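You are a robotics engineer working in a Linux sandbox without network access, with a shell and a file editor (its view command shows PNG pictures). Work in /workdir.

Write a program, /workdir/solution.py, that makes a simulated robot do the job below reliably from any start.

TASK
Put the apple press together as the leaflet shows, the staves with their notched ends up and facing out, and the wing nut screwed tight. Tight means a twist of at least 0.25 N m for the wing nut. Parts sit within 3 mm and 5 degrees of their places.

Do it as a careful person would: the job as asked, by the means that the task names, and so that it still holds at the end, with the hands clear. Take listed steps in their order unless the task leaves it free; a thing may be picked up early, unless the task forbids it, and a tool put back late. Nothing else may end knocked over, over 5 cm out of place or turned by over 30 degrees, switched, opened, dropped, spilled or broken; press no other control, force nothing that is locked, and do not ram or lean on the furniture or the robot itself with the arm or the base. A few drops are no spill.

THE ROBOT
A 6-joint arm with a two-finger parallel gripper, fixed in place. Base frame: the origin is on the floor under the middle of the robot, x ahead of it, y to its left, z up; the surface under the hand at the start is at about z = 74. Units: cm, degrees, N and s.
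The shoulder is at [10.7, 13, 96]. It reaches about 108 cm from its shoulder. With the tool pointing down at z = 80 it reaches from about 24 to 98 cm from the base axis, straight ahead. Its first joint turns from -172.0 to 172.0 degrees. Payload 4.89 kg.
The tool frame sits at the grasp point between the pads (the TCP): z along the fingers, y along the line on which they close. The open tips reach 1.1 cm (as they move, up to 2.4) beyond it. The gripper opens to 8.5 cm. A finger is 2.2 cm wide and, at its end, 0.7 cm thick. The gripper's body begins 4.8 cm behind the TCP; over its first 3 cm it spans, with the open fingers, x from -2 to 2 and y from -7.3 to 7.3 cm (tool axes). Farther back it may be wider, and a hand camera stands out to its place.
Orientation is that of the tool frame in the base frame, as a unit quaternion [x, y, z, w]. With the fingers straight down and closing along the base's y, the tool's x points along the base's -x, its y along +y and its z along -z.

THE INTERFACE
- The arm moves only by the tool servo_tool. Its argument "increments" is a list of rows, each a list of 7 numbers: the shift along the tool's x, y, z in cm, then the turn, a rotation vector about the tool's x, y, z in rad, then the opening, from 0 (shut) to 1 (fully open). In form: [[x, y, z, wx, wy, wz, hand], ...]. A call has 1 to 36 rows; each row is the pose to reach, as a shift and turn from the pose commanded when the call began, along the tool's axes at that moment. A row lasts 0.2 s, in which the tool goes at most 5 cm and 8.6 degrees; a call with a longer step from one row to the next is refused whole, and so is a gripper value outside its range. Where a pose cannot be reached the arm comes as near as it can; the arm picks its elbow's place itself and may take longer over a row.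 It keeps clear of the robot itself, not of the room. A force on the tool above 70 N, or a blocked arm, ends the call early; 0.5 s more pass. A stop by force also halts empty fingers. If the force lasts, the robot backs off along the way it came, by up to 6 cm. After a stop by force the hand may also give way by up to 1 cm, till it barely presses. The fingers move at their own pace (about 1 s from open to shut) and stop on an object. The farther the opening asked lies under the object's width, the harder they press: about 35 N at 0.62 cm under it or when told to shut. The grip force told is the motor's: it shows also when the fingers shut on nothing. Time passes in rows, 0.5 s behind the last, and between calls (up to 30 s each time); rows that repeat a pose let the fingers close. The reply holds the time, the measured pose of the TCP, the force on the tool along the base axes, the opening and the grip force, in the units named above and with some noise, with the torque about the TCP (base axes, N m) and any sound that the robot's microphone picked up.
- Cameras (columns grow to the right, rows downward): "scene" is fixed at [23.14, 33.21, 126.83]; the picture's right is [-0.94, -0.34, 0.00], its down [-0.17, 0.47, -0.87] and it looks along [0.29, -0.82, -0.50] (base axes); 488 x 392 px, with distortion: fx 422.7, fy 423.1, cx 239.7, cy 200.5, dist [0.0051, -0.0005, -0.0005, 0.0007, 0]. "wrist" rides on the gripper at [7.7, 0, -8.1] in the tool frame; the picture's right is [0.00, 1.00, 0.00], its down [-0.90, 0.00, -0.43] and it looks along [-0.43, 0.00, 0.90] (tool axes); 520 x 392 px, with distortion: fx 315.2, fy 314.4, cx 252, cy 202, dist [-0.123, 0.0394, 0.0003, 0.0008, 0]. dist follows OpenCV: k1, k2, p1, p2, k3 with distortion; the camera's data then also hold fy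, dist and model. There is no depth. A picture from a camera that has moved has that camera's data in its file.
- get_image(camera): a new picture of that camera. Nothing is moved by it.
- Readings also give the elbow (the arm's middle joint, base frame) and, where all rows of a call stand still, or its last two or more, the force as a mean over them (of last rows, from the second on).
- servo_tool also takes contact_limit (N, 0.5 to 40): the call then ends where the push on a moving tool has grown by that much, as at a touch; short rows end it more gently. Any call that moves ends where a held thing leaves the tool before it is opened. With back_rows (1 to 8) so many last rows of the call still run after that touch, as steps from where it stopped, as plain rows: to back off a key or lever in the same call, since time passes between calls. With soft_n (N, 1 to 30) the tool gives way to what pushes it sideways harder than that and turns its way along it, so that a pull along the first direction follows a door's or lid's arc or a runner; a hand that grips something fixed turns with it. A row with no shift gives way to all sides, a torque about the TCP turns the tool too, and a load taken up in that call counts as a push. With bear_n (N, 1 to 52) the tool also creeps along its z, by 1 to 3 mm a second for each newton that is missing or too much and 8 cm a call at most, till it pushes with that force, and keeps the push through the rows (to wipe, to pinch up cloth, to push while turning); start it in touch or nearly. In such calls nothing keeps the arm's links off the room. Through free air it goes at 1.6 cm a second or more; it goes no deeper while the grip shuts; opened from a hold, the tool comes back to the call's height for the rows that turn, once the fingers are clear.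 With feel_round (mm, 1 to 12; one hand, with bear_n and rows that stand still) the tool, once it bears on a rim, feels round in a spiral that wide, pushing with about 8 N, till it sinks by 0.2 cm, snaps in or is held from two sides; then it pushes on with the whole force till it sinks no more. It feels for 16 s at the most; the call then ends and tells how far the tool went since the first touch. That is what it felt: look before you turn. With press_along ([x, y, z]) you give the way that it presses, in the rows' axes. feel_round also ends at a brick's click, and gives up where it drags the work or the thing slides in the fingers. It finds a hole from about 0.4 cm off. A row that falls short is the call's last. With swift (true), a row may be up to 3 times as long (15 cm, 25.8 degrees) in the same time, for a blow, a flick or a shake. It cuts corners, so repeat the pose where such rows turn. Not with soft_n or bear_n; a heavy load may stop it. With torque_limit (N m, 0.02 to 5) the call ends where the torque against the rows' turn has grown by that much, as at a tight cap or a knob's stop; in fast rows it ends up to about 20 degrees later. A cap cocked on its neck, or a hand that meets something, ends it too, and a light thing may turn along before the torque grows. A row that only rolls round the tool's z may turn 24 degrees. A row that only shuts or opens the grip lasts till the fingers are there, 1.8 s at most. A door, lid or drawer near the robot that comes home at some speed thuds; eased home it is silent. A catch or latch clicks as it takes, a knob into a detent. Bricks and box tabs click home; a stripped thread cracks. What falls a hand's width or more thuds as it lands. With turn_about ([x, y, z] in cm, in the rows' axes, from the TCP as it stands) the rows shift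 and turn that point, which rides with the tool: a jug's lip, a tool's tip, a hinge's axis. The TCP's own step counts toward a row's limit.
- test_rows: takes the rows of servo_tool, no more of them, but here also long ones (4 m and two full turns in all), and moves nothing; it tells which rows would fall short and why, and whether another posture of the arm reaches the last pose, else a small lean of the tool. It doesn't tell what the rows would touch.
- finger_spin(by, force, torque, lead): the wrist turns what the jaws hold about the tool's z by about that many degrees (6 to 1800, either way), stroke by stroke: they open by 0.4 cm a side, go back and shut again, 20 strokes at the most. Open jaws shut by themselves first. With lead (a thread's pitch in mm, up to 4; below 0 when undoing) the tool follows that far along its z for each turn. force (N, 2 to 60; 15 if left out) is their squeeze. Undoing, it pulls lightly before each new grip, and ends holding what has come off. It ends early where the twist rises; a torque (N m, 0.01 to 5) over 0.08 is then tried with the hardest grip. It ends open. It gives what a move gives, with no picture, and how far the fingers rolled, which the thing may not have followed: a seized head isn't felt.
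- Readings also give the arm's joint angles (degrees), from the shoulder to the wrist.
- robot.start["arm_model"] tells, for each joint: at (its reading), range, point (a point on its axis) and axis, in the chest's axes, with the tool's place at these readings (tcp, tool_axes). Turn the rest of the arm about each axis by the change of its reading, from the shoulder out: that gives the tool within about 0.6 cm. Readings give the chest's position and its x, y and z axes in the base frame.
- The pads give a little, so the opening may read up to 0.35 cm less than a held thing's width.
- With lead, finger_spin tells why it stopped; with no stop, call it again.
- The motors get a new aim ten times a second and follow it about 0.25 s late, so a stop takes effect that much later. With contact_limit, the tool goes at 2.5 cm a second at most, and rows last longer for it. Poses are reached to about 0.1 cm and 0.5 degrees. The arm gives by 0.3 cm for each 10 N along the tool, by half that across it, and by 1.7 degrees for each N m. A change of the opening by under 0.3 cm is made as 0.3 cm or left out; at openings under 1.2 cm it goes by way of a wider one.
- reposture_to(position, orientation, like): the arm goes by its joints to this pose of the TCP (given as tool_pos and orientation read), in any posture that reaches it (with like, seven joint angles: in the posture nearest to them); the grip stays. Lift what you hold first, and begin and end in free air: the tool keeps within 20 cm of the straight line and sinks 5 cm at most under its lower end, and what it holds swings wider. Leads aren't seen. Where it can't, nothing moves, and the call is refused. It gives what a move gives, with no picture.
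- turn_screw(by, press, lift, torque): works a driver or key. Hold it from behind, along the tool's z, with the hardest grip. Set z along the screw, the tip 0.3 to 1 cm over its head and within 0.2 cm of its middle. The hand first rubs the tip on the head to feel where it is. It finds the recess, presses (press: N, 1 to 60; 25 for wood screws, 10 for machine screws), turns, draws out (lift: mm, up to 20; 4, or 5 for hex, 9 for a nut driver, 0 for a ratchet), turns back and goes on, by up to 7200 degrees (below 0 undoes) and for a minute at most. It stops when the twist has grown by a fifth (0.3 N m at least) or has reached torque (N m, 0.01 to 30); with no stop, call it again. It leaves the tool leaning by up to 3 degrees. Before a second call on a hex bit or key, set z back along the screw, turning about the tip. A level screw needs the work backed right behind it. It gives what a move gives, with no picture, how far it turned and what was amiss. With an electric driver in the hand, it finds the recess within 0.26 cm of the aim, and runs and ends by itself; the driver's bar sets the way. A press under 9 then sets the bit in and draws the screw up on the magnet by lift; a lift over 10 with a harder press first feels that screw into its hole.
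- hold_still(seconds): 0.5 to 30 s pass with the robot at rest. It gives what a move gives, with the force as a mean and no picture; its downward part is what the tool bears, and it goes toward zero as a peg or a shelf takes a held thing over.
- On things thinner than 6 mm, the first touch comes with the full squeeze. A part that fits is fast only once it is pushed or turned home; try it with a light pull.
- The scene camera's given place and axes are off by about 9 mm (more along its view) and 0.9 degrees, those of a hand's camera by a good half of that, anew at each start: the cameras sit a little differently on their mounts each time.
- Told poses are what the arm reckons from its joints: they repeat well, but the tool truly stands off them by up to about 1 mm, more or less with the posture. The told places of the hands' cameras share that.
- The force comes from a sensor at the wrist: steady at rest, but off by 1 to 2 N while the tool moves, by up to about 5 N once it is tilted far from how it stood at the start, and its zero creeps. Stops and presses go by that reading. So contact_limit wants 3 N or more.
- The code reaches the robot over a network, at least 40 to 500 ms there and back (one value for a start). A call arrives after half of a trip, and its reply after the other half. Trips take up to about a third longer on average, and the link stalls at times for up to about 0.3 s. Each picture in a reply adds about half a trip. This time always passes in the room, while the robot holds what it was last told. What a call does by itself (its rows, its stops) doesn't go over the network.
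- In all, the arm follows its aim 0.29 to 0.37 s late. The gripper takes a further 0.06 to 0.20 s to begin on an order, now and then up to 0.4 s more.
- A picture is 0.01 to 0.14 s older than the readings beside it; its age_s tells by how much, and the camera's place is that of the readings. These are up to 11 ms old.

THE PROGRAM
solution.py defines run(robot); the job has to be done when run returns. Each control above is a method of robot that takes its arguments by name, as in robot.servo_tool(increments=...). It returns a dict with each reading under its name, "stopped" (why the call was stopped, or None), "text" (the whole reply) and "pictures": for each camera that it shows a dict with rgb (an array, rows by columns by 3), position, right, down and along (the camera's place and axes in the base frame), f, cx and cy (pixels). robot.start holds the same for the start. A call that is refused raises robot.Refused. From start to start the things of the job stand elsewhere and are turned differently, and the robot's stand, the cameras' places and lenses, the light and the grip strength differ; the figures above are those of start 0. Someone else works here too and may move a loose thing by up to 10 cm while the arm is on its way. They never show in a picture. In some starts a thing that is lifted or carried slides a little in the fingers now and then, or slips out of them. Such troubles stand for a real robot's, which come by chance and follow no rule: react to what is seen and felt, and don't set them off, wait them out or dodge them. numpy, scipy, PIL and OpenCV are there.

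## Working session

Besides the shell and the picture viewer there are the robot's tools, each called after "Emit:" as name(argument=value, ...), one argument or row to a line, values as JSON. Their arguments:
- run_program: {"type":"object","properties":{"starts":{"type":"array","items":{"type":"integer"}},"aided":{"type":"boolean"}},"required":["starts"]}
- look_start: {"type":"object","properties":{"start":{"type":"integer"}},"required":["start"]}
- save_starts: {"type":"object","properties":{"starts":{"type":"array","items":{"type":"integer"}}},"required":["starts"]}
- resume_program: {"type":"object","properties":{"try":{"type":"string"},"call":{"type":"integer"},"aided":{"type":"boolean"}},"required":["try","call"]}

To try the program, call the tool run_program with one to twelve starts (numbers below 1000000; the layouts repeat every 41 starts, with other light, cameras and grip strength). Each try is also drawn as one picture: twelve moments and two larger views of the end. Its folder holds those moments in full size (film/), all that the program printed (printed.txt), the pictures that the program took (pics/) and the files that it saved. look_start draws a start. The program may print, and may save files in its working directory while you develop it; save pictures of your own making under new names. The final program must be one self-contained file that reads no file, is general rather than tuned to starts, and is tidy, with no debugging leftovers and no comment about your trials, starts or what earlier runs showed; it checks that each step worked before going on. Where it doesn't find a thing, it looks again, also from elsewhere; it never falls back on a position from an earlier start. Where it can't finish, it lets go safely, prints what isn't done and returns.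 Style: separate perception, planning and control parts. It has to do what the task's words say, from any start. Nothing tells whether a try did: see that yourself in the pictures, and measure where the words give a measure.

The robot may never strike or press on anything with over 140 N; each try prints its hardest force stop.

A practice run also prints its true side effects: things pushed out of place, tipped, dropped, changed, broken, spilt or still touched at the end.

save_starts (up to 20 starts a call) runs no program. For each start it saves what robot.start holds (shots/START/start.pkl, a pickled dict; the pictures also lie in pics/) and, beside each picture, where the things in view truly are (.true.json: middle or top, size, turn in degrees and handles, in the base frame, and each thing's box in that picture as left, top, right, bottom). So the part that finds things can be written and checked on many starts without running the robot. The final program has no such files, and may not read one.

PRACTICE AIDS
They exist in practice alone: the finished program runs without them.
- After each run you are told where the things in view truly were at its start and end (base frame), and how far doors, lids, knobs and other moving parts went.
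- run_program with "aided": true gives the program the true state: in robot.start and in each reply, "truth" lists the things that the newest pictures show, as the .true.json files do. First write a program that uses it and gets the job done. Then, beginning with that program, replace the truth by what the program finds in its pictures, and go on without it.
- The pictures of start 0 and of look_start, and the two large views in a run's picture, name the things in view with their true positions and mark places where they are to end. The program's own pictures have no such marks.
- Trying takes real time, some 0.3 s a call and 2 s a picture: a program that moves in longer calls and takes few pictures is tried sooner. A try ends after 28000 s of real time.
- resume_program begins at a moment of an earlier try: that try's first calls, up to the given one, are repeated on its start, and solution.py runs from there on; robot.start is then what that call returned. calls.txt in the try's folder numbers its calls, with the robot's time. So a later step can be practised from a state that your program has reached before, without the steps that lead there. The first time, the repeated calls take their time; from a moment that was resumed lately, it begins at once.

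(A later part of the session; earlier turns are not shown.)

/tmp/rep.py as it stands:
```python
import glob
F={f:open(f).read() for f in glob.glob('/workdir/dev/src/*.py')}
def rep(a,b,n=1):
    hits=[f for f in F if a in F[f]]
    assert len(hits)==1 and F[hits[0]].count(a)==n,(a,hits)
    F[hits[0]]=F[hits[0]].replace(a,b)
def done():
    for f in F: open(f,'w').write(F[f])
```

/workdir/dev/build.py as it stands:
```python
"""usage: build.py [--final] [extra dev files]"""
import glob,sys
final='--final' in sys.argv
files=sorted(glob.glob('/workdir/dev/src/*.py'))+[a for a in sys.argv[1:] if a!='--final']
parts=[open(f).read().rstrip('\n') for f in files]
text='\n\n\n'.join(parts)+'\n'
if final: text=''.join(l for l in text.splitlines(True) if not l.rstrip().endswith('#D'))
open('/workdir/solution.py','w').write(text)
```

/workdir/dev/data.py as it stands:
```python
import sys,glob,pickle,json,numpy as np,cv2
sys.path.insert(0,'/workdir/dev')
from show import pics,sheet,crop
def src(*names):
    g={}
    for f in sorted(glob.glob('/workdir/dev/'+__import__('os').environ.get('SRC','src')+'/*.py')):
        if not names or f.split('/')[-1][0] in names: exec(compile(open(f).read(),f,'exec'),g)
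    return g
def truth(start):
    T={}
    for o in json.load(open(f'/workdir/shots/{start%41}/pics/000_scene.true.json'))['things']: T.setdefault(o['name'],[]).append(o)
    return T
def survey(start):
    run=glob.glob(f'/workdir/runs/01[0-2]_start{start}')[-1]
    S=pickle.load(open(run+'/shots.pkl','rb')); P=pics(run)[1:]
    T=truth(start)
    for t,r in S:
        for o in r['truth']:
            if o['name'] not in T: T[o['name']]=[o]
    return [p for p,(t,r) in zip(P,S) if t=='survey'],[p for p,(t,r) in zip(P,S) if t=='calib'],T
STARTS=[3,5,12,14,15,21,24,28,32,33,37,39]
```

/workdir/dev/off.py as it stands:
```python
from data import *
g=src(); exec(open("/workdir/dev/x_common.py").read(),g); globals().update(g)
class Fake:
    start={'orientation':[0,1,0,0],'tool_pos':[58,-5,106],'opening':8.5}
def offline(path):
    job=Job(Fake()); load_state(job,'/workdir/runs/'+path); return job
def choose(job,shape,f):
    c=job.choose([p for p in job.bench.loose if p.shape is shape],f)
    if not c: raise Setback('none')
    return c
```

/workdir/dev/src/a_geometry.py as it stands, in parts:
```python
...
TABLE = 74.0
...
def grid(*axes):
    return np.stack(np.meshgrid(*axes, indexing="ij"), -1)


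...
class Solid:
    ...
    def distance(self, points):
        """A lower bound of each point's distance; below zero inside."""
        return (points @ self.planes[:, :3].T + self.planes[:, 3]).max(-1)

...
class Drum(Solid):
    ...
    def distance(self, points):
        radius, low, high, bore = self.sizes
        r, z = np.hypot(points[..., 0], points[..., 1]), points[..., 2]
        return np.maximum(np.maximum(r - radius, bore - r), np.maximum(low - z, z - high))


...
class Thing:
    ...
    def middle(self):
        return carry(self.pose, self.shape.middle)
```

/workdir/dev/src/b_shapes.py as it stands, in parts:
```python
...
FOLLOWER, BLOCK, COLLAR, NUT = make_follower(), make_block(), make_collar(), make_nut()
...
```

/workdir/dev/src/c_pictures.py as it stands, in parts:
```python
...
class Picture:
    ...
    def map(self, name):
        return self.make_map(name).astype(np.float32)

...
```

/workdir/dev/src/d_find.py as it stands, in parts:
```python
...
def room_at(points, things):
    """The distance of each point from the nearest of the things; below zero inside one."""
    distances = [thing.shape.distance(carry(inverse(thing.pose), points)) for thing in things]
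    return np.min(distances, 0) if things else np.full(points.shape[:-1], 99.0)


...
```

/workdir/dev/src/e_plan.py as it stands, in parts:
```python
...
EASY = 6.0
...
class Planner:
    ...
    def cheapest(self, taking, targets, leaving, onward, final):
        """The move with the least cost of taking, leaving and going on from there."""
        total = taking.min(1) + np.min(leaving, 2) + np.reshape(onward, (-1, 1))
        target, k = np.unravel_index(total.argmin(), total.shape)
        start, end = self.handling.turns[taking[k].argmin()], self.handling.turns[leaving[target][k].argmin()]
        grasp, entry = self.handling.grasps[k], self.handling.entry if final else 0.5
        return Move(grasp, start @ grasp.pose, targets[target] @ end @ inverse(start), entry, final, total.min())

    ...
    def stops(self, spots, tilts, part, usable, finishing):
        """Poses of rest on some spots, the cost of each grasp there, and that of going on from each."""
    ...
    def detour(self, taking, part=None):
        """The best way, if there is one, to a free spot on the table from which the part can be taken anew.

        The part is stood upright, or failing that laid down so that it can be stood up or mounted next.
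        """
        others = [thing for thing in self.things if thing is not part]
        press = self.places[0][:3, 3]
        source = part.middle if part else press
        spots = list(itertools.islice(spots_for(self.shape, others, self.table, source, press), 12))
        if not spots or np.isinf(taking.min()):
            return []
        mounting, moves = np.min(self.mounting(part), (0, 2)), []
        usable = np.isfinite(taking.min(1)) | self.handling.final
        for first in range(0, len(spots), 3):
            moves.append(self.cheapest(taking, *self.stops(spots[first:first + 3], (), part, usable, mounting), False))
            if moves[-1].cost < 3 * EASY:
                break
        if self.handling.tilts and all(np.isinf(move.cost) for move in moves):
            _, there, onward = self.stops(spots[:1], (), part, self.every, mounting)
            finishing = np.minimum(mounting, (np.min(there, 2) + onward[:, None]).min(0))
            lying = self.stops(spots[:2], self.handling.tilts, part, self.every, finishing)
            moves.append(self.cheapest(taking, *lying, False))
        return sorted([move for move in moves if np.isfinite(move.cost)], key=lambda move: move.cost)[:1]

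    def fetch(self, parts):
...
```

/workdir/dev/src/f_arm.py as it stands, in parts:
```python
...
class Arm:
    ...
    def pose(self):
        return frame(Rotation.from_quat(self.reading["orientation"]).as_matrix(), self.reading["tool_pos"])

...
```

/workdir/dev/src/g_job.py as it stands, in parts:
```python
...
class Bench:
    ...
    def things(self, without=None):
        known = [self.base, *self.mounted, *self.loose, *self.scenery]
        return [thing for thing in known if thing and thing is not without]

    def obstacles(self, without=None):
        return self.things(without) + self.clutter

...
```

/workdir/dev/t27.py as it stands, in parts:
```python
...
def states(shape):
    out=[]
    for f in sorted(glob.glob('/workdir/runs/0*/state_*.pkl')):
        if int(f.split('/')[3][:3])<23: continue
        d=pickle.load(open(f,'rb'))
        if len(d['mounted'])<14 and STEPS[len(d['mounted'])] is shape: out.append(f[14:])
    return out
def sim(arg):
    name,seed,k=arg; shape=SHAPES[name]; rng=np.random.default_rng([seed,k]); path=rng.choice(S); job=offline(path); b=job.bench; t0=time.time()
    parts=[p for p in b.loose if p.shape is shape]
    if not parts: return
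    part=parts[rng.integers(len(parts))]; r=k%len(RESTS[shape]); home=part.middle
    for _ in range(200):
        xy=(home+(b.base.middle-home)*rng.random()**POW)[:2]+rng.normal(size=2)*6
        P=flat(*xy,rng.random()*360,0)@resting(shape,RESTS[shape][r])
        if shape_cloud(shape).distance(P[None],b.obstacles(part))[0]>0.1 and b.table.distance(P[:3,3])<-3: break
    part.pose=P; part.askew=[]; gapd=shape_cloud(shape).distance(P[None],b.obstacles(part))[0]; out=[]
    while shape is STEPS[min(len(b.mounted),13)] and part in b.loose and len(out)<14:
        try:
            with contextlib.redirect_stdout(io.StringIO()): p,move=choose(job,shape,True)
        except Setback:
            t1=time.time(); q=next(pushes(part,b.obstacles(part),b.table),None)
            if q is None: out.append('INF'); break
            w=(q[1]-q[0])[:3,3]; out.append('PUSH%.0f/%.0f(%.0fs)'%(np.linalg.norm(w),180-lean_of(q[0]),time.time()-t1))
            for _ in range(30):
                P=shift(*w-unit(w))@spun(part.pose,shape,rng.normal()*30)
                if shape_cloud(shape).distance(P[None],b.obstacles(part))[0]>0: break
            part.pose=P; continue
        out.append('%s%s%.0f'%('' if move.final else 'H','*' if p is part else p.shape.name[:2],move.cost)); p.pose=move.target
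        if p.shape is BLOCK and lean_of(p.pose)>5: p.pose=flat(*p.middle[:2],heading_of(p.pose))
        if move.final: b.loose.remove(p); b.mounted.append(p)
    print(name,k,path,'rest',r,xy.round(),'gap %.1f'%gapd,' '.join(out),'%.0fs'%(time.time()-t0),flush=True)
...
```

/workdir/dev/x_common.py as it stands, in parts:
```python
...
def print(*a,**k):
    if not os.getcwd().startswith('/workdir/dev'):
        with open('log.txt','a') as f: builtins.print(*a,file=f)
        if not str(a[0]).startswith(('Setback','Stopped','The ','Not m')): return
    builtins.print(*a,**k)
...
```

```bash
cd /workdir/dev; export OMP_NUM_THREADS=1 OPENBLAS_NUM_THREADS=1; ls -d /workdir/runs/*_start36 /workdir/runs/*_start77 /workdir/runs/*_start118; cat > t57.py <<'E'
import sys
src=open('t25.py').read().split("if __name__")[0]
exec(src)
from multiprocessing import Pool
L=[]
for d in sys.argv[1:]:
    st=sorted(glob.glob('/workdir/runs/'+d+'/state_*.pkl'),key=lambda f:int(re.findall(r'\d+',f)[-1]))
    L.append((36,st[0][14:],0,0))
print(L)
Pool(2).map(sim,L,1)
E
python3 t57.py 033_start36 066_start36
```

```text
/workdir/runs/032_start36
/workdir/runs/033_start36
/workdir/runs/066_start36
[(36, '033_start36/state_37.pkl', 0, 0), (36, '066_start36/state_37.pkl', 0, 0)]
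36 2 0 0 0 1 1 2 2 3 3 1 1 3 Hwi3 0 38s
36 2 0 0 0 1 2 2 2 3 3 1 1 3 Hwi3 0 39sls: cannot access '/workdir/runs/*_start77': No such file or directory
ls: cannot access '/workdir/runs/*_start118': No such file or directory
```

```bash
cd /workdir/dev; export OMP_NUM_THREADS=1 OPENBLAS_NUM_THREADS=1; (nohup sh -c 'python3 t27.py "wing nut" 24 11; python3 t27.py stave 20 11' > /tmp/t27.log 2>&1 &); sleep 570; cut -c1-150 /tmp/t27.log
```

```text
wing nut 0 024_start9/state_320.pkl rest 0 [40. 65.] gap 4.0 *0 1s
wing nut 2 024_start9/state_320.pkl rest 2 [39. 56.] gap 2.5 H*5 *0 3s
wing nut 1 031_start27/state_474.pkl rest 1 [68. -1.] gap 0.8 H*35 H*4 *0 19s
wing nut 4 041_start46/state_344.pkl rest 0 [ 65. -31.] gap 4.0 *0 0s
wing nut 5 061_start84/state_433.pkl rest 1 [ 60. -11.] gap 4.0 H*4 *0 4s
wing nut 3 023_start4/state_327.pkl rest 3 [ 9. 54.] gap 4.0 H*7 H*3 *0 22s
wing nut 6 044_start52/state_404.pkl rest 2 [72.  3.] gap 2.2 H*8 *0 3s
wing nut 8 024_start12/state_312.pkl rest 0 [77. 19.] gap 0.2 H*5 *0 4s
wing nut 7 044_start62/state_355.pkl rest 3 [65. 33.] gap 4.0 H*6 H*3 *0 24s
wing nut 9 030_start27/state_474.pkl rest 1 [62.  1.] gap 2.6 H*20 H*4 *0 20s
wing nut 10 066_start19/state_581.pkl rest 2 [ 72. -24.] gap 3.9 PUSH6/30(3s) H*9 H*4 *0 22s
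wing nut 12 062_start30/state_780.pkl rest 0 [58. 10.] gap 4.0 *0 0s
wing nut 11 034_start49/state_386.pkl rest 3 [ 44. -27.] gap 4.0 H*7 H*3 *0 26s
wing nut 14 026_start24/state_852.pkl rest 2 [ 7. 37.] gap 4.0 H*3 *0 3s
wing nut 13 024_start8/state_443.pkl rest 1 [ 39. -30.] gap 4.0 H*7 H*3 *0 25s
wing nut 16 032_start0/state_324.pkl rest 0 [ 48. -16.] gap 1.7 *1 0s
wing nut 17 044_start62/state_355.pkl rest 1 [62. 40.] gap 4.0 H*3 *0 4s
wing nut 18 047_start71/state_335.pkl rest 2 [56. -2.] gap 0.8 H*30 H*7 *0 19s
wing nut 15 047_start72/state_382.pkl rest 3 [ 33. -27.] gap 4.0 H*24 H*7 H*3 *0 42s
wing nut 20 044_start54/state_327.pkl rest 0 [ 56. -35.] gap 4.0 *0 0s
wing nut 19 024_start5/state_389.pkl rest 3 [ 55. -30.] gap 4.0 H*8 H*5 *0 25s
wing nut 22 052_start65/state_380.pkl rest 2 [18. 43.] gap 1.2 H*10 H*4 *0 23s
wing nut 23 047_start71/state_335.pkl rest 3 [59.  1.] gap 1.0 H*22 H*5 *0 19s
wing nut 21 032_start0/state_324.pkl rest 1 [ 42. -31.] gap 4.0 H*21 H*21 H*21 H*21 H*21 H*21 H*21 H*21 H*21 H*21 H*21 H*21 H*21 H*21 242s
stave 0 025_start13/state_172.pkl rest 0 [ 77. -58.] gap 4.0 st2 st2 PUSH6/15(3s) H*8 *2 15s
stave 1 030_start30/state_105.pkl rest 1 [73.  6.] gap 0.9 st0 st1 st2 st2 st2 H*5 *2 23s
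stave 2 025_start13/state_149.pkl rest 2 [ 53. -38.] gap 0.1 st1 st2 st3 H*7 *2 14s
stave 3 023_start4/state_130.pkl rest 3 [45. 43.] gap 4.0 st1 st1 st2 st2 *3 13s
stave 5 062_start3/state_227.pkl rest 0 [ 46. -34.] gap 2.2 st1 st3 st3 H*7 *2 16s
stave 4 034_start50/state_81.pkl rest 4 [82. 40.] gap 0.8 st0 st0 st1 st2 st2 st2 *2 24s
stave 6 044_start54/state_193.pkl rest 1 [ 70. -51.] gap 2.5 st2 H*8 *2 10s
stave 8 024_start12/state_185.pkl rest 3 [60.  1.] gap 3.1 st2 H*9 *2 7s
stave 9 026_start25/state_180.pkl rest 4 [11. 43.] gap 2.3 st0 *1 8s
stave 7 047_start65/state_61.pkl rest 2 [34. 33.] gap 1.9 st0 st0 st0 st1 st2 st2 st3 H*11 *2 31s
stave 11 034_start47/state_225.pkl rest 1 [46. -9.] gap 3.4 st2 H*6 *2 9s
stave 12 066_start19/state_267.pkl rest 2 [51. 15.] gap 4.0 *3 2s
stave 13 024_start8/state_283.pkl rest 3 [64.  7.] gap 4.0 H*8 *2 7s
stave 10 066_start26/state_97.pkl rest 0 [ 79. -42.] gap 0.9 st0 st0 st0 st1 st1 st2 st2 Hfo22 PUSH11/15(0s) H*5 *2 37s
stave 14 026_start22/state_148.pkl rest 4 [63. 68.] gap 1.7 st0 st1 st1 *1 18s
stave 15 047_start76/state_172.pkl rest 0 [57. 60.] gap 4.0 st2 st2 st2 H*10 *2 12s
stave 17 047_start65/state_218.pkl rest 2 [30. 32.] gap 2.5 st2 H*11 *2 7s
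stave 16 030_start31/state_165.pkl rest 1 [59.  6.] gap 2.1 st1 st2 st2 H*6 *2 15s
stave 19 024_start6/state_128.pkl rest 4 [39. -9.] gap 4.0 st0 st2 st2 st2 H*5 *2 25s
stave 18 047_start72/state_60.pkl rest 3 [ 61. -45.] gap 0.9 st0 st0 st0 st1 st2 st2 st2 H*6 *2 31s
```

```bash
cd /workdir/dev; export OMP_NUM_THREADS=1 OPENBLAS_NUM_THREADS=1; cat > t58.py <<'E'
import sys
sys.argv=['t','wing nut','1','11']
src=open('t27.py').read().split("if __name__")[0].replace("len(out)<14","len(out)<3").replace("p.pose=move.target\n","p.pose=move.target; print(p.middle.round(1),p.pose[2,:3].round(2),move.cost,b.base.middle)\n").replace("path=rng.choice(S)","rng.choice(S); path='032_start0/state_324.pkl'")
exec(src)
S=states(NUT)
sim(('wing nut',11,21))
E
python3 t58.py; SRC=src_v7 python3 t58.py; python3 - <<'E'
from off import *
job=offline('032_start0/state_324.pkl'); b=job.bench
for t in b.things(): print(t.shape.name,t.middle.round(1))
P=grid(np.arange(0,100,5.),np.arange(-80,60,5.),[TABLE+1])[:,:,0]
R=room_at(P,b.obstacles()); T=b.table.distance(P)
for r,t in zip(R,T): print(' '.join('%2.0f'%min(a,99) if c<0 else '  ' for a,c in zip(r,t)))
E
```

```text
[ 61.  -42.   75.2] [0.26 0.97 0.  ] 21.14470645493652 [ 42.68 -50.5   83.95]
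[ 61.  -42.   75.2] [0.26 0.97 0.  ] 21.054444444444446 [ 42.68 -50.5   83.95]
[ 61.  -42.   75.2] [0.26 0.97 0.  ] 21.054444444444446 [ 42.68 -50.5   83.95]
wing nut 21 032_start0/state_324.pkl rest 1 [ 42. -31.] gap 4.0 H*21 H*21 H*21 56s
[ 64.  -45.   75.2] [0.26 0.97 0.  ] 6.180297243975527 [ 42.68 -50.5   83.95]
[ 64.  -45.   75.7] [0. 0. 1.] 3.035590789039006 [ 42.68 -50.5   83.95]
[ 43.8 -50.5  95.1] [0. 0. 1.] 0.0 [ 42.68 -50.5   83.95]
wing nut 21 032_start0/state_324.pkl rest 1 [ 42. -31.] gap 4.0 H*6 H*3 *0 23s
base [ 42.7 -50.5  83.9]
strainer [ 43.8 -50.5  78.1]
stave [ 43.5 -44.4  82.5]
stave [ 48.3 -54.5  82.5]
stave [ 37.7 -50.7  82.5]
stave [ 49.9 -50.2  82.5]
stave [ 44.1 -56.5  82.5]
stave [ 39.3 -46.4  82.5]
stave [ 39.7 -54.9  82.5]
stave [ 47.9 -46.   82.5]
hoop [ 43.8 -50.5  86.5]
follower [ 43.8 -50.4  83.9]
block [ 43.8 -50.5  89.8]
collar [ 43.8 -50.5  91.6]
wing nut [48.  -6.1 75.2]
leaflet [ 86.7 -49.1  87.7]
stave holder [ 55.9 -23.   75.2]
                                                                                   
                                                                                   
                                                                                   
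                                                                                   
                                                                                   
                                                                                   
10 14 14 11  7  3  2  5  8 11 12 16 20 17 16 14 14 16 21 24                        
13 15 11  8  4  1  1  1  4  8 11 15 16 13 11 10 10 14 17 22                        
16 13  9  6  1  0 -1  0  2  6 11 11 11  9  6  5  7 11 16 21                        
19 15 10  5  1 -1 -1  0  1  6  6  6  6  6  2  0  5 10 14 19                        
16 13  9  6  2 -0  1 -0  3  1  1  1  1  1  2 -0  4  8 13 18                        
20 15 11  9  5  3  2  3  6  1  0  0  0  0  2  5  6  9 12 17                        
19 16 15 12  9  7  7  7  6  1 -0 -0 -0 -0  2  7 11 13 16 17                        
14 14 13 13 12 10 11 11  6  5  5  5  5  5  5  7 12 17 20 22                        
10  9  9  8  8  8  7  7  6  6  5  5 10 10 10 10 12 17 22 24                        
 8  5  5  4  4  3  3  2  2  1  1  4  9 14 15 15 15 17 18 19                        
 9  4  0 -0 -1 -1 -1 -1 -1 -1 -1  4  9 14 19 17 15 13 13 14                        
 9  4 -1 -1 -1 -1 -1 -1 -1 -1 -1  3  8 13 18 14 10  8  8 10                        
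10  5  0 -1 -1 -1 -1 -1 -1 -1 -1  3  8 12 15 11  7  3  3  6                        
 9  6  1 -1 -1 -1 -1 -0  0  1  1  2  7 10 10 10  5  0 -1  2                        
```

```bash
cd /workdir/dev; export OMP_NUM_THREADS=1 OPENBLAS_NUM_THREADS=1; python3 - <<'E'
exec(open('/tmp/rep.py').read())
rep("""        mounting, moves = np.min(self.mounting(part), (0, 2)), []
        usable = np.isfinite(taking.min(1)) | self.handling.final
        for first in range(0, len(spots), 3):
            moves.append(self.cheapest(taking, *self.stops(spots[first:first + 3], (), part, usable, mounting), False))
            if moves[-1].cost < 3 * EASY:
                break
        if self.handling.tilts and all(np.isinf(move.cost) for move in moves):
            _, there, onward = self.stops(spots[:1], (), part, self.every, mounting)
            finishing = np.minimum(mounting, (np.min(there, 2) + onward[:, None]).min(0))
            lying = self.stops(spots[:2], self.handling.tilts, part, self.every, finishing)
            moves.append(self.cheapest(taking, *lying, False))
        return sorted([move for move in moves if np.isfinite(move.cost)], key=lambda move: move.cost)[:1]
""","""
        def best(batches, *details):
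            moves = []
            for batch in filter(None, batches):
                moves.append(self.cheapest(taking, *self.stops(batch, *details), False))
                if moves[-1].cost < 3 * EASY:
                    break
            return sorted([move for move in moves if np.isfinite(move.cost)], key=lambda move: move.cost)[:1]

        mounting = np.min(self.mounting(part), (0, 2))
        usable = np.isfinite(taking.min(1)) | self.handling.final
        upright = best([spots[k:k + 3] for k in (0, 3, 6, 9)], (), part, usable, mounting)
        if upright or not self.handling.tilts:
            return upright
        _, there, onward = self.stops(spots[:6], (), part, self.every, mounting)
        finishing = np.minimum(mounting, (np.min(there, 2) + onward[:, None]).min(0))
        return best([spots[k:k + 2] for k in (0, 2, 4)], self.handling.tilts, part, self.every, finishing)
""")
done()
E
time python3 t58.py
```

```text
[ 61.  -42.   75.2] [0.26 0.97 0.  ] 6.642686857558036 [ 42.68 -50.5   83.95]
[ 70.  -36.   75.7] [0. 0. 1.] 4.304676956709308 [ 42.68 -50.5   83.95]
[ 43.8 -50.5  95.1] [0. 0. 1.] 0.012704780957792835 [ 42.68 -50.5   83.95]
wing nut 21 032_start0/state_324.pkl rest 1 [ 42. -31.] gap 4.0 H*7 H*4 *0 30s
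real	0m30.755s
user	0m30.138s
sys	0m0.339s
```

```bash
cd /workdir/dev; export OMP_NUM_THREADS=1 OPENBLAS_NUM_THREADS=1; sed -i 's/len(out)<14/len(out)<(14 if shape is STAVE else 6)/' t27.py; (nohup sh -c 'python3 t27.py "wing nut" 60 12; python3 t27.py follower 20 12; python3 t27.py block 20 12; python3 t27.py hoop 12 12; python3 t27.py collar 12 12; python3 t27.py strainer 12 12' > /tmp/t27.log 2>&1 &); sleep 575; wc -l /tmp/t27.log
```

```text
82 /tmp/t27.log
```

```bash
for i in $(seq 114); do if pgrep -f t27.py >/dev/null; then sleep 5; fi; done; wc -l /tmp/t27.log; grep -v '\*[0-9]* [0-9]*s$' /tmp/t27.log | cut -c1-170; echo; grep 'H\*[0-9]* [0-9]*s$' /tmp/t27.log | cut -c1-170; echo; grep -c PUSH /tmp/t27.log; grep PUSH /tmp/t27.log| cut -c1-170
```

```text
136 /tmp/t27.log
follower 17 066_start2/state_717.pkl rest 1 [111. -13.] gap 1.6 INF 3s
strainer 1 066_start2/state_37.pkl rest 0 [73. -8.] gap 0.2 PUSH6/45(7s) PUSH6/45(8s) PUSH6/45(7s) PUSH6/45(8s) PUSH6/45(7s) PUSH6/45(8s) 67s


11
wing nut 0 044_start52/state_404.pkl rest 0 [ 67. -27.] gap 1.1 PUSH11/15(2s) H*6 *1 5s
wing nut 17 066_start19/state_581.pkl rest 1 [ 82. -13.] gap 0.9 PUSH6/45(4s) H*3 *0 7s
wing nut 44 025_start17/state_344.pkl rest 0 [ 73. -10.] gap 0.5 PUSH11/15(2s) *0 3s
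follower 7 030_start27/state_404.pkl rest 1 [ 87. -46.] gap 4.0 PUSH11/15(1s) H*22 *3 23s
follower 12 052_start67/state_269.pkl rest 0 [ 69. -51.] gap 0.2 PUSH6/45(13s) *2 17s
follower 13 044_start59/state_259.pkl rest 1 [ 73. -70.] gap 4.0 PUSH11/45(1s) H*18 *4 18s
block 2 044_start60/state_296.pkl rest 0 [ 47. -22.] gap 0.6 Hwi7 PUSH6/45(4s) H*10 *1 33s
hoop 1 064_start9/state_800.pkl rest 0 [76. 12.] gap 0.5 PUSH11/30(2s) *2 5s
collar 6 024_start8/state_421.pkl rest 0 [ 52. -34.] gap 1.1 PUSH11/30(7s) *3 9s
strainer 4 029_start26/state_37.pkl rest 0 [ 68. -53.] gap 1.9 Hfo6 PUSH6/45(11s) *2 21s
strainer 1 066_start2/state_37.pkl rest 0 [73. -8.] gap 0.2 PUSH6/45(7s) PUSH6/45(8s) PUSH6/45(7s) PUSH6/45(8s) PUSH6/45(7s) PUSH6/45(8s) 67s
```

```bash
cd /workdir/dev; cat go.sh; grep -n "RATE" -B1 -A6 x_common.py | sed -n 1,80p; ./go.sh - "{'*':0.2,'rows':(2,17),'most':1}"; cp -r src src_v8
```

```text
#!/bin/bash
# go.sh RESUME_PATH|- 'RATE dict'
cd /workdir/dev
if [ "$1" = "-" ]; then R=None; else R="'/workdir/runs/$1'"; fi
sed -i "s|^RESUME=.*|RESUME=$R|" x_common.py; sed -i '$ d' x_common.py; echo "RATE=$2" >> x_common.py
python3 build.py x_common.py; python3 -c "import ast;ast.parse(open('/workdir/solution.py').read())"; tail -2 x_common.py | cut -c1-80
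54-    print('STATE',a.robot.n,'t',a.reading['t'])
55:    if 'swing' in RATE and len(b.mounted)==13:
56-        rng=np.random.default_rng(int(a.reading['t']*10)); true=b.places
57:        by={s:rng.choice([-1,1])*rng.uniform(*RATE['swing']) for s in(HOOP,BLOCK)}; print('SABOTAGE swing',list(by.values()))
58-        b.places=lambda s:[true(s)[0]@turn('z',by[s])] if s in by else true(s)
59-        job.square_up(); b.places=true; print('SABOTAGE done')
60-        for p in b.mounted:
61-            if p.shape in by: p.pose=true(p.shape)[0]
62-def load_state(job,path):
63-    d=pickle.load(open(path,'rb')); b,a=job.bench,job.arm
--
76-        if gap(a.aim,a.pose)[0]>.5: a.aim,a.samples,a.jaws=a.pose,0,0.0
77:        if 'lay' in RATE:
78-            shape=STEPS[len(job.bench.mounted)]; part=[p for p in job.bench.loose if p.shape is shape][0]; pl=job.planner(shape); roll=levelling(part)
79-            taking=pl.costs(part.pose@roll,part,True,2.5,pl.every); others=job.bench.obstacles(part)
80-            spots=list(itertools.islice(spots_for(shape,others,job.bench.table,part.middle,job.bench.base.middle),2))
81:            poses,there,_=pl.stops(spots,[turn(*RATE['lay'])],part,pl.every,np.zeros(len(pl.every)))
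82-            job.take(part,turned(pl.cheapest(taking,poses,there,0,False),roll)); job.put_down(job.move)
83-KEPT=[0]
84-def keep(tag,shape,pictures,things,extra):
85-    KEPT[0]+=1
86-    P=[dict({k:v for k,v in p.__dict__.items() if k not in('maps','eye','load','raw')},png=cv2.imencode('.png',p.raw)[1],load=p.load and (p.load.shape.name,p.load.pose)) for p in pictures]
87-    if P: pickle.dump(dict(shape=shape.name,pictures=P,told=pictures[0].eye.told,mount=pictures[0].eye.mount,grey=pictures[0].eye.grey,things=[(t.shape.name,t.pose) for t in things],extra=extra),open('%s_%04d_%d.pkl'%(tag,Picture.time,KEPT[0]),'wb'))
--
94-    return SHAPES[d['shape']],P,[Thing(SHAPES[n],p) for n,p in d['things']],d['extra']
95:RATE={}
96-DROPS={}
97-def sabotage(job,when):
98-    a=job.arm; k=len(job.bench.mounted)
99:    if when!='lift' or not RATE or DROPS.get(k,0)>=RATE.get('most',1): return
100-    rng=np.random.default_rng([int(abs(a.robot.start['tool_pos'][0])*1000),int(a.reading['t']*10)])
101:    if rng.random()<RATE.get(a.load.shape.name,RATE['*']): FUSE[:]=int(rng.integers(*RATE['rows'])),a.load.width,a.load.shape.name; DROPS[k]=DROPS.get(k,0)+1
102:RATE={'*':0,'until':1}
    if rng.random()<RATE.get(a.load.shape.name,RATE['*']): FUSE[:]=int(rng.integ
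RATE={'*':0.2,'rows':(2,17),'most':1}
```

Emit:
run_program(
  starts=[82,83,86,90,94,97],
)

```text
start 82: the program ran to its end; ended at 1533 s after 809 calls; force stops 0; side effects: none; picture: runs/069_start82/film.png
truly, at the start (base frame, cm): press base middle [42.7, -50.6, 84.0], turned -88.0 degrees; oak stave middle [63.9, -5.3, 79.5], turned 178.0 degrees; oak stave middle [30.9, -35.3, 79.5], turned 139.0 degrees; oak stave middle [71.0, -21.7, 79.5], turned -147.0 degrees; oak stave middle [53.4, -63.9, 79.5], turned 16.0 degrees; oak stave middle [41.9, -34.1, 79.5], turned -80.0 degrees; oak stave middle [65.1, -33.9, 79.5], turned 36.0 degrees; oak stave middle [35.1, -11.9, 79.5], turned 49.0 degrees; oak stave middle [45.7, -18.5, 79.5], turned 165.0 degrees; steel strainer middle [63.6, -44.2, 75.2], turned 86.0 degrees; iron hoop middle [36.7, -83.2, 74.9], turned -157.0 degrees; beech follower middle [65.9, -75.0, 78.6], turned -47.0 degrees; pressing block middle [35.7, -22.8, 75.2], turned -95.0 degrees; wing nut middle [48.1, -6.2, 75.2], turned -160.0 degrees; stave holder middle [56.0, -23.0, 75.3], turned -90.0 degrees; lid middle [97.5, 8.0, 103.1], turned -80.0 degrees
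truly, at the end (base frame, cm): press base middle [42.7, -50.6, 84.0], turned -88.0 degrees; oak stave middle [39.8, -55.0, 82.5], turned -42.0 degrees; oak stave middle [43.6, -44.4, 82.5], turned -178.0 degrees; oak stave middle [44.1, -56.6, 82.5], turned 3.0 degrees; oak stave middle [39.4, -46.4, 82.5], turned -133.0 degrees; oak stave middle [37.8, -50.8, 82.5], turned -88.0 degrees; oak stave middle [48.3, -54.5, 82.5], turned 47.0 degrees; oak stave middle [48.0, -46.1, 82.5], turned 138.0 degrees; oak stave middle [49.9, -50.2, 82.5], turned 92.0 degrees; steel strainer middle [43.8, -50.6, 78.2], turned -178.0 degrees; iron hoop middle [43.7, -50.5, 86.5], turned 92.0 degrees; beech follower middle [84.3, -97.8, 77.2], turned -70.0 degrees; pressing block middle [35.7, -22.8, 75.2], turned -94.0 degrees; brass collar middle [45.4, -25.5, 74.6], turned -110.0 degrees; wing nut middle [48.1, -6.2, 75.2], turned -160.0 degrees
Setback: the strainer is not where it was
Setback: the stave slipped out of the fingers
Setback: the stave slipped out of the fingers
Setback: the stave slipped out of the fingers
Setback: the follower slipped out of the fingers
Setback: found no way to move the follower
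Setback: found no way to move the follower
Setback: found no way to move the follower
Setback: found no way to move the follower
Setback: found no way to move the follower
Setback: found no way to move the follower
Setback: found no way to move the follower
Setback: found no way to move the follower
Setback: found no way to move the follower
Setback: found no way to move the follower
Setback: found no way to move the follower
Setback: found no way to move the follower
Setback: found no way to move the follower
Setback: found no way to move the follower
Setback: found no way to move the follower
Setback: found no way to move the follower
Setback: found no way to move the follower
Setback: found no way to move the follower
Setback: found no way to move the follower
Stopped: the follower could not be mounted
Traceback (most recent call last):
  File "solution.py", line 2443, in run
    stage()
    ~~~~~^^
  File "solution.py", line 2417, in assemble
    raise Setback(f"the {shape.name} could not be mounted")
<run_path>.Setback: the follower could not be mounted
Not mounted: follower, block, collar, wing nut.

start 83: the program ran to its end; ended at 1117 s after 526 calls; force stops 0; side effects: none; picture: runs/069_start83/film.png
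truly, at the start (base frame, cm): press base middle [75.1, -35.8, 84.0], turned 179.0 degrees; oak stave middle [87.9, -2.9, 79.5], turned 41.0 degrees; oak stave middle [45.9, 0.0, 79.5], turned -122.0 degrees; oak stave middle [48.2, -16.6, 79.5], turned 165.0 degrees; oak stave middle [56.4, -51.3, 79.5], turned 1.0 degrees; oak stave middle [78.6, -21.2, 79.5], turned 111.0 degrees; oak stave middle [59.9, 3.4, 79.5], turned -46.0 degrees; oak stave middle [57.9, -19.6, 79.5], turned -148.0 degrees; oak stave middle [73.2, 13.5, 79.5], turned 159.0 degrees; steel strainer middle [69.7, -57.5, 75.2], turned -76.0 degrees; iron hoop middle [52.0, -65.0, 74.9], turned 77.0 degrees; beech follower middle [69.4, -71.7, 78.6], turned -174.0 degrees; pressing block middle [58.7, -38.4, 75.2], turned -42.0 degrees; brass collar middle [52.0, -8.8, 74.6], turned 107.0 degrees; wing nut middle [60.8, -8.2, 75.2], turned 78.0 degrees; stave holder middle [71.0, -8.0, 75.3], turned -90.0 degrees
truly, at the end (base frame, cm): press base middle [75.1, -35.8, 84.0], turned 179.0 degrees; oak stave middle [70.6, -41.2, 82.5], turned -46.0 degrees; oak stave middle [74.9, -43.1, 82.5], turned -1.0 degrees; oak stave middle [81.1, -37.1, 82.5], turned 89.0 degrees; oak stave middle [69.0, -36.8, 82.5], turned -91.0 degrees; oak stave middle [79.4, -32.8, 82.5], turned 134.0 degrees; oak stave middle [75.2, -30.9, 82.5], turned 179.0 degrees; oak stave middle [79.2, -41.4, 82.5], turned 44.0 degrees; oak stave middle [70.8, -32.6, 82.5], turned -136.0 degrees; steel strainer middle [75.1, -37.0, 78.2], turned -151.0 degrees; iron hoop middle [75.1, -37.0, 86.5], turned 179.0 degrees; beech follower middle [75.0, -37.0, 84.0], turned -142.0 degrees; pressing block middle [75.1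, -37.0, 89.8], turned 179.0 degrees; brass collar middle [75.0, -37.0, 91.6], turned 25.0 degrees; wing nut middle [75.0, -37.0, 93.9], turned -168.0 degrees; leaflet middle [98.4, -40.8, 87.3], turned -90.0 degrees
Setback: the follower slipped out of the fingers
Setback: the collar slipped out of the fingers
Setback: the wing nut is not where it was
The press is put together; its wing nut is tight at 0.55 N m.

start 86: the program ran to its end; ended at 1076 s after 576 calls; force stops 0; side effects: none; picture: runs/069_start86/film.png
truly, at the start (base frame, cm): press base middle [40.9, 60.0, 84.0], turned -175.0 degrees; oak stave middle [15.0, 48.5, 79.5], turned 116.0 degrees; oak stave middle [12.7, 74.0, 79.5], turned 3.0 degrees; oak stave middle [21.3, 46.2, 79.5], turned 174.0 degrees; oak stave middle [57.4, 75.9, 79.5], turned 179.0 degrees; oak stave middle [1.8, 48.2, 79.5], turned -137.0 degrees; oak stave middle [26.9, 72.7, 79.5], turned -116.0 degrees; oak stave middle [7.3, 85.7, 79.5], turned 116.0 degrees; oak stave middle [42.6, 43.6, 79.5], turned 82.0 degrees; steel strainer middle [60.7, 57.1, 75.2], turned 2.0 degrees; iron hoop middle [80.2, 51.1, 74.9], turned -157.0 degrees; beech follower middle [75.5, 74.0, 78.6], turned -156.0 degrees; pressing block middle [22.6, 51.7, 75.2], turned -5.0 degrees; brass collar middle [6.3, 76.6, 74.6], turned -22.0 degrees; wing nut middle [7.4, 55.0, 75.2], turned 104.0 degrees; stave holder middle [13.0, 66.0, 75.3], turned 0.0 degrees
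truly, at the end (base frame, cm): press base middle [40.9, 60.0, 84.0], turned -175.0 degrees; oak stave middle [40.4, 64.9, 82.5], turned -175.0 degrees; oak stave middle [34.9, 58.3, 82.5], turned -85.0 degrees; oak stave middle [41.5, 52.8, 82.5], turned 5.0 degrees; oak stave middle [36.3, 62.7, 82.5], turned -130.0 degrees; oak stave middle [45.6, 55.0, 82.5], turned 50.0 degrees; oak stave middle [44.9, 63.5, 82.5], turned 141.0 degrees; oak stave middle [47.0, 59.4, 82.5], turned 95.0 degrees; oak stave middle [37.1, 54.2, 82.5], turned -40.0 degrees; iron hoop middle [40.9, 58.9, 86.5], turned -175.0 degrees; beech follower middle [40.9, 58.9, 84.0], turned -79.0 degrees; pressing block middle [41.0, 58.8, 89.8], turned 5.0 degrees; brass collar middle [40.9, 58.9, 91.6], turned -1.0 degrees; wing nut middle [41.0, 58.9, 93.9], turned -80.0 degrees
Setback: the strainer is not where it was
Setback: the stave slipped out of the fingers
Setback: the follower slipped out of the fingers
Setback: the block slipped out of the fingers
The press is put together; its wing nut is tight at 0.47 N m.

start 90: the program ran to its end; ended at 2041 s after 798 calls; force stops 0; side effects: none; picture: runs/069_start90/film.png
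truly, at the start (base frame, cm): press base middle [51.2, -44.1, 84.0], turned -90.0 degrees; oak stave middle [43.4, -11.2, 79.5], turned -109.0 degrees; oak stave middle [48.8, -16.7, 79.5], turned -21.0 degrees; oak stave middle [47.6, -0.3, 79.5], turned -61.0 degrees; oak stave middle [65.0, -1.0, 79.5], turned 13.0 degrees; oak stave middle [46.2, -26.6, 79.5], turned 82.0 degrees; oak stave middle [53.8, 3.2, 79.5], turned -78.0 degrees; oak stave middle [69.6, -30.5, 79.5], turned -70.0 degrees; oak stave middle [39.7, -3.5, 79.5], turned 132.0 degrees; steel strainer middle [59.1, -62.7, 75.2], turned 145.0 degrees; iron hoop middle [37.9, -69.6, 74.9], turned 92.0 degrees; beech follower middle [53.2, -76.6, 78.6], turned 98.0 degrees; pressing block middle [34.0, -39.7, 75.2], turned -159.0 degrees; brass collar middle [32.5, -17.7, 74.6], turned 126.0 degrees; wing nut middle [37.9, -30.1, 75.2], turned 87.0 degrees; stave holder middle [56.0, -18.0, 75.3], turned -90.0 degrees
truly, at the end (base frame, cm): press base middle [51.2, -44.1, 84.0], turned -90.0 degrees; oak stave middle [56.6, -48.4, 82.5], turned 45.0 degrees; oak stave middle [48.0, -39.7, 82.5], turned -136.0 degrees; oak stave middle [52.3, -38.0, 82.5], turned -180.0 degrees; oak stave middle [58.4, -44.1, 82.5], turned 89.0 degrees; oak stave middle [46.1, -63.9, 75.7], turned 111.0 degrees; oak stave middle [46.2, -44.0, 82.5], turned -91.0 degrees; oak stave middle [52.3, -50.2, 82.5], turned -1.0 degrees; oak stave middle [48.0, -48.3, 82.5], turned -45.0 degrees; steel strainer middle [52.3, -44.1, 78.2], turned -30.0 degrees; iron hoop middle [36.8, -69.6, 74.9], turned 93.0 degrees; beech follower middle [53.2, -76.6, 78.6], turned 98.0 degrees; pressing block middle [70.0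, -27.0, 75.2], turned 180.0 degrees; brass collar middle [32.5, -17.7, 74.6], turned 126.0 degrees; wing nut middle [73.0, -12.0, 75.2], turned 20.0 degrees
Setback: the stave slipped out of the fingers
Setback: the stave slipped out of the fingers
Setback: the block slipped out of the fingers
Setback: the stave is nowhere to be seen
Setback: found no way to the stave
Setback: found no way to the stave
Setback: found no way to the stave
Setback: found no way to the stave
Setback: found no way to the stave
Setback: found no way to the stave
Setback: found no way to the stave
Setback: found no way to the stave
Setback: found no way to the stave
Setback: found no way to the stave
Setback: found no way to the stave
Stopped: the stave could not be mounted
Traceback (most recent call last):
  File "solution.py", line 2443, in run
    stage()
    ~~~~~^^
  File "solution.py", line 2417, in assemble
    raise Setback(f"the {shape.name} could not be mounted")
<run_path>.Setback: the stave could not be mounted
Not mounted: stave, hoop, follower, block, collar, wing nut.

start 94: the program ran to its end; ended at 1297 s after 703 calls; force stops 0; side effects: none; picture: runs/069_start94/film.png
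truly, at the start (base frame, cm): press base middle [79.6, -18.5, 84.0], turned -19.0 degrees; oak stave middle [74.5, 17.9, 79.5], turned 132.0 degrees; oak stave middle [68.9, 0.6, 79.5], turned -45.0 degrees; oak stave middle [57.1, -12.9, 79.5], turned 0.0 degrees; oak stave middle [93.5, 11.0, 79.5], turned 18.0 degrees; oak stave middle [58.3, 18.3, 79.5], turned 118.0 degrees; oak stave middle [83.0, 20.9, 79.5], turned 15.0 degrees; oak stave middle [73.4, 5.8, 79.5], turned -146.0 degrees; oak stave middle [56.6, 8.6, 79.5], turned -9.0 degrees; steel strainer middle [59.8, -24.9, 75.2], turned -86.0 degrees; iron hoop middle [68.1, -55.6, 74.9], turned -33.0 degrees; beech follower middle [100.8, -50.9, 78.6], turned -148.0 degrees; pressing block middle [59.0, -5.9, 75.2], turned 9.0 degrees; brass collar middle [66.9, 8.3, 74.6], turned 5.0 degrees; wing nut middle [71.5, 28.8, 75.2], turned -52.0 degrees
truly, at the end (base frame, cm): press base middle [79.6, -18.5, 84.0], turned -19.0 degrees; oak stave middle [82.6, -22.9, 82.5], turned 26.0 degrees; oak stave middle [82.0, -11.7, 82.5], turned 161.0 degrees; oak stave middle [77.4, -12.0, 82.5], turned -154.0 degrees; oak stave middle [74.3, -15.5, 82.5], turned -109.0 degrees; oak stave middle [85.5, -14.8, 82.5], turned 116.0 degrees; oak stave middle [85.7, -19.5, 82.5], turned 71.0 degrees; oak stave middle [78.0, -23.2, 82.5], turned -19.0 degrees; oak stave middle [74.5, -20.1, 82.5], turned -64.0 degrees; iron hoop middle [79.9, -17.4, 86.5], turned -19.0 degrees; beech follower middle [80.0, -17.5, 84.0], turned 177.0 degrees; pressing block middle [80.0, -17.5, 89.8], turned -19.0 degrees; brass collar middle [80.0, -17.4, 91.6], turned -19.0 degrees; wing nut middle [80.0, -17.5, 93.9],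 turned -72.0 degrees
Setback: the strainer slipped out of the fingers
Setback: the stave slipped out of the fingers
Setback: the stave slipped out of the fingers
Setback: the stave is not where it was
Setback: the follower is not where it was
Setback: the wing nut slipped out of the fingers
The press is put together; its wing nut is tight at 0.71 N m.

start 97: the program ran to its end; ended at 1300 s after 737 calls; force stops 0; side effects: none; picture: runs/069_start97/film.png
truly, at the start (base frame, cm): press base middle [64.9, 1.9, 84.0], turned -46.0 degrees; oak stave middle [56.8, 11.4, 79.5], turned 55.0 degrees; oak stave middle [64.5, 22.4, 79.5], turned 56.0 degrees; oak stave middle [40.5, 9.8, 79.5], turned -15.0 degrees; oak stave middle [31.6, 19.1, 79.5], turned 100.0 degrees; oak stave middle [34.7, 12.4, 79.5], turned 6.0 degrees; oak stave middle [31.3, 38.4, 79.5], turned 100.0 degrees; oak stave middle [21.7, 15.5, 79.5], turned -37.0 degrees; oak stave middle [35.8, 32.5, 79.5], turned -69.0 degrees; steel strainer middle [84.2, -1.4, 75.2], turned -46.0 degrees; iron hoop middle [79.1, -28.1, 74.9], turned -56.0 degrees; beech follower middle [94.4, -18.4, 78.6], turned -40.0 degrees; pressing block middle [50.5, -10.3, 75.2], turned 57.0 degrees; brass collar middle [47.1, 7.7, 74.6], turned 95.0 degrees; wing nut middle [58.2, 29.3, 75.2], turned 57.0 degrees; stave holder middle [48.8, 23.4, 75.3], turned -45.0 degrees
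truly, at the end (base frame, cm): press base middle [64.9, 1.9, 84.0], turned -46.0 degrees; oak stave middle [65.8, 8.8, 82.5], turned 179.0 degrees; oak stave middle [61.4, -1.5, 82.5], turned -46.0 degrees; oak stave middle [61.5, 7.1, 82.5], turned -136.0 degrees; oak stave middle [70.0, -1.6, 82.5], turned 44.0 degrees; oak stave middle [65.6, -3.4, 82.5], turned -1.0 degrees; oak stave middle [70.1, 7.0, 82.5], turned 134.0 degrees; oak stave middle [71.8, 2.7, 82.5], turned 89.0 degrees; oak stave middle [59.7, 2.8, 82.5], turned -91.0 degrees; iron hoop middle [65.8, 2.7, 86.5], turned 134.0 degrees; beech follower middle [65.8, 2.7, 84.0], turned -120.0 degrees; pressing block middle [65.8, 2.7, 89.8], turned -46.0 degrees; brass collar middle [65.8, 2.8, 91.6], turned -121.0 degrees; wing nut middle [65.7, 2.7, 93.9], turned 96.0 degrees
Setback: the stave slipped out of the fingers
Setback: the stave slipped out of the fingers
Setback: the follower slipped out of the fingers
Setback: the collar is not where it was
The press is put together; its wing nut is tight at 0.44 N m.
```

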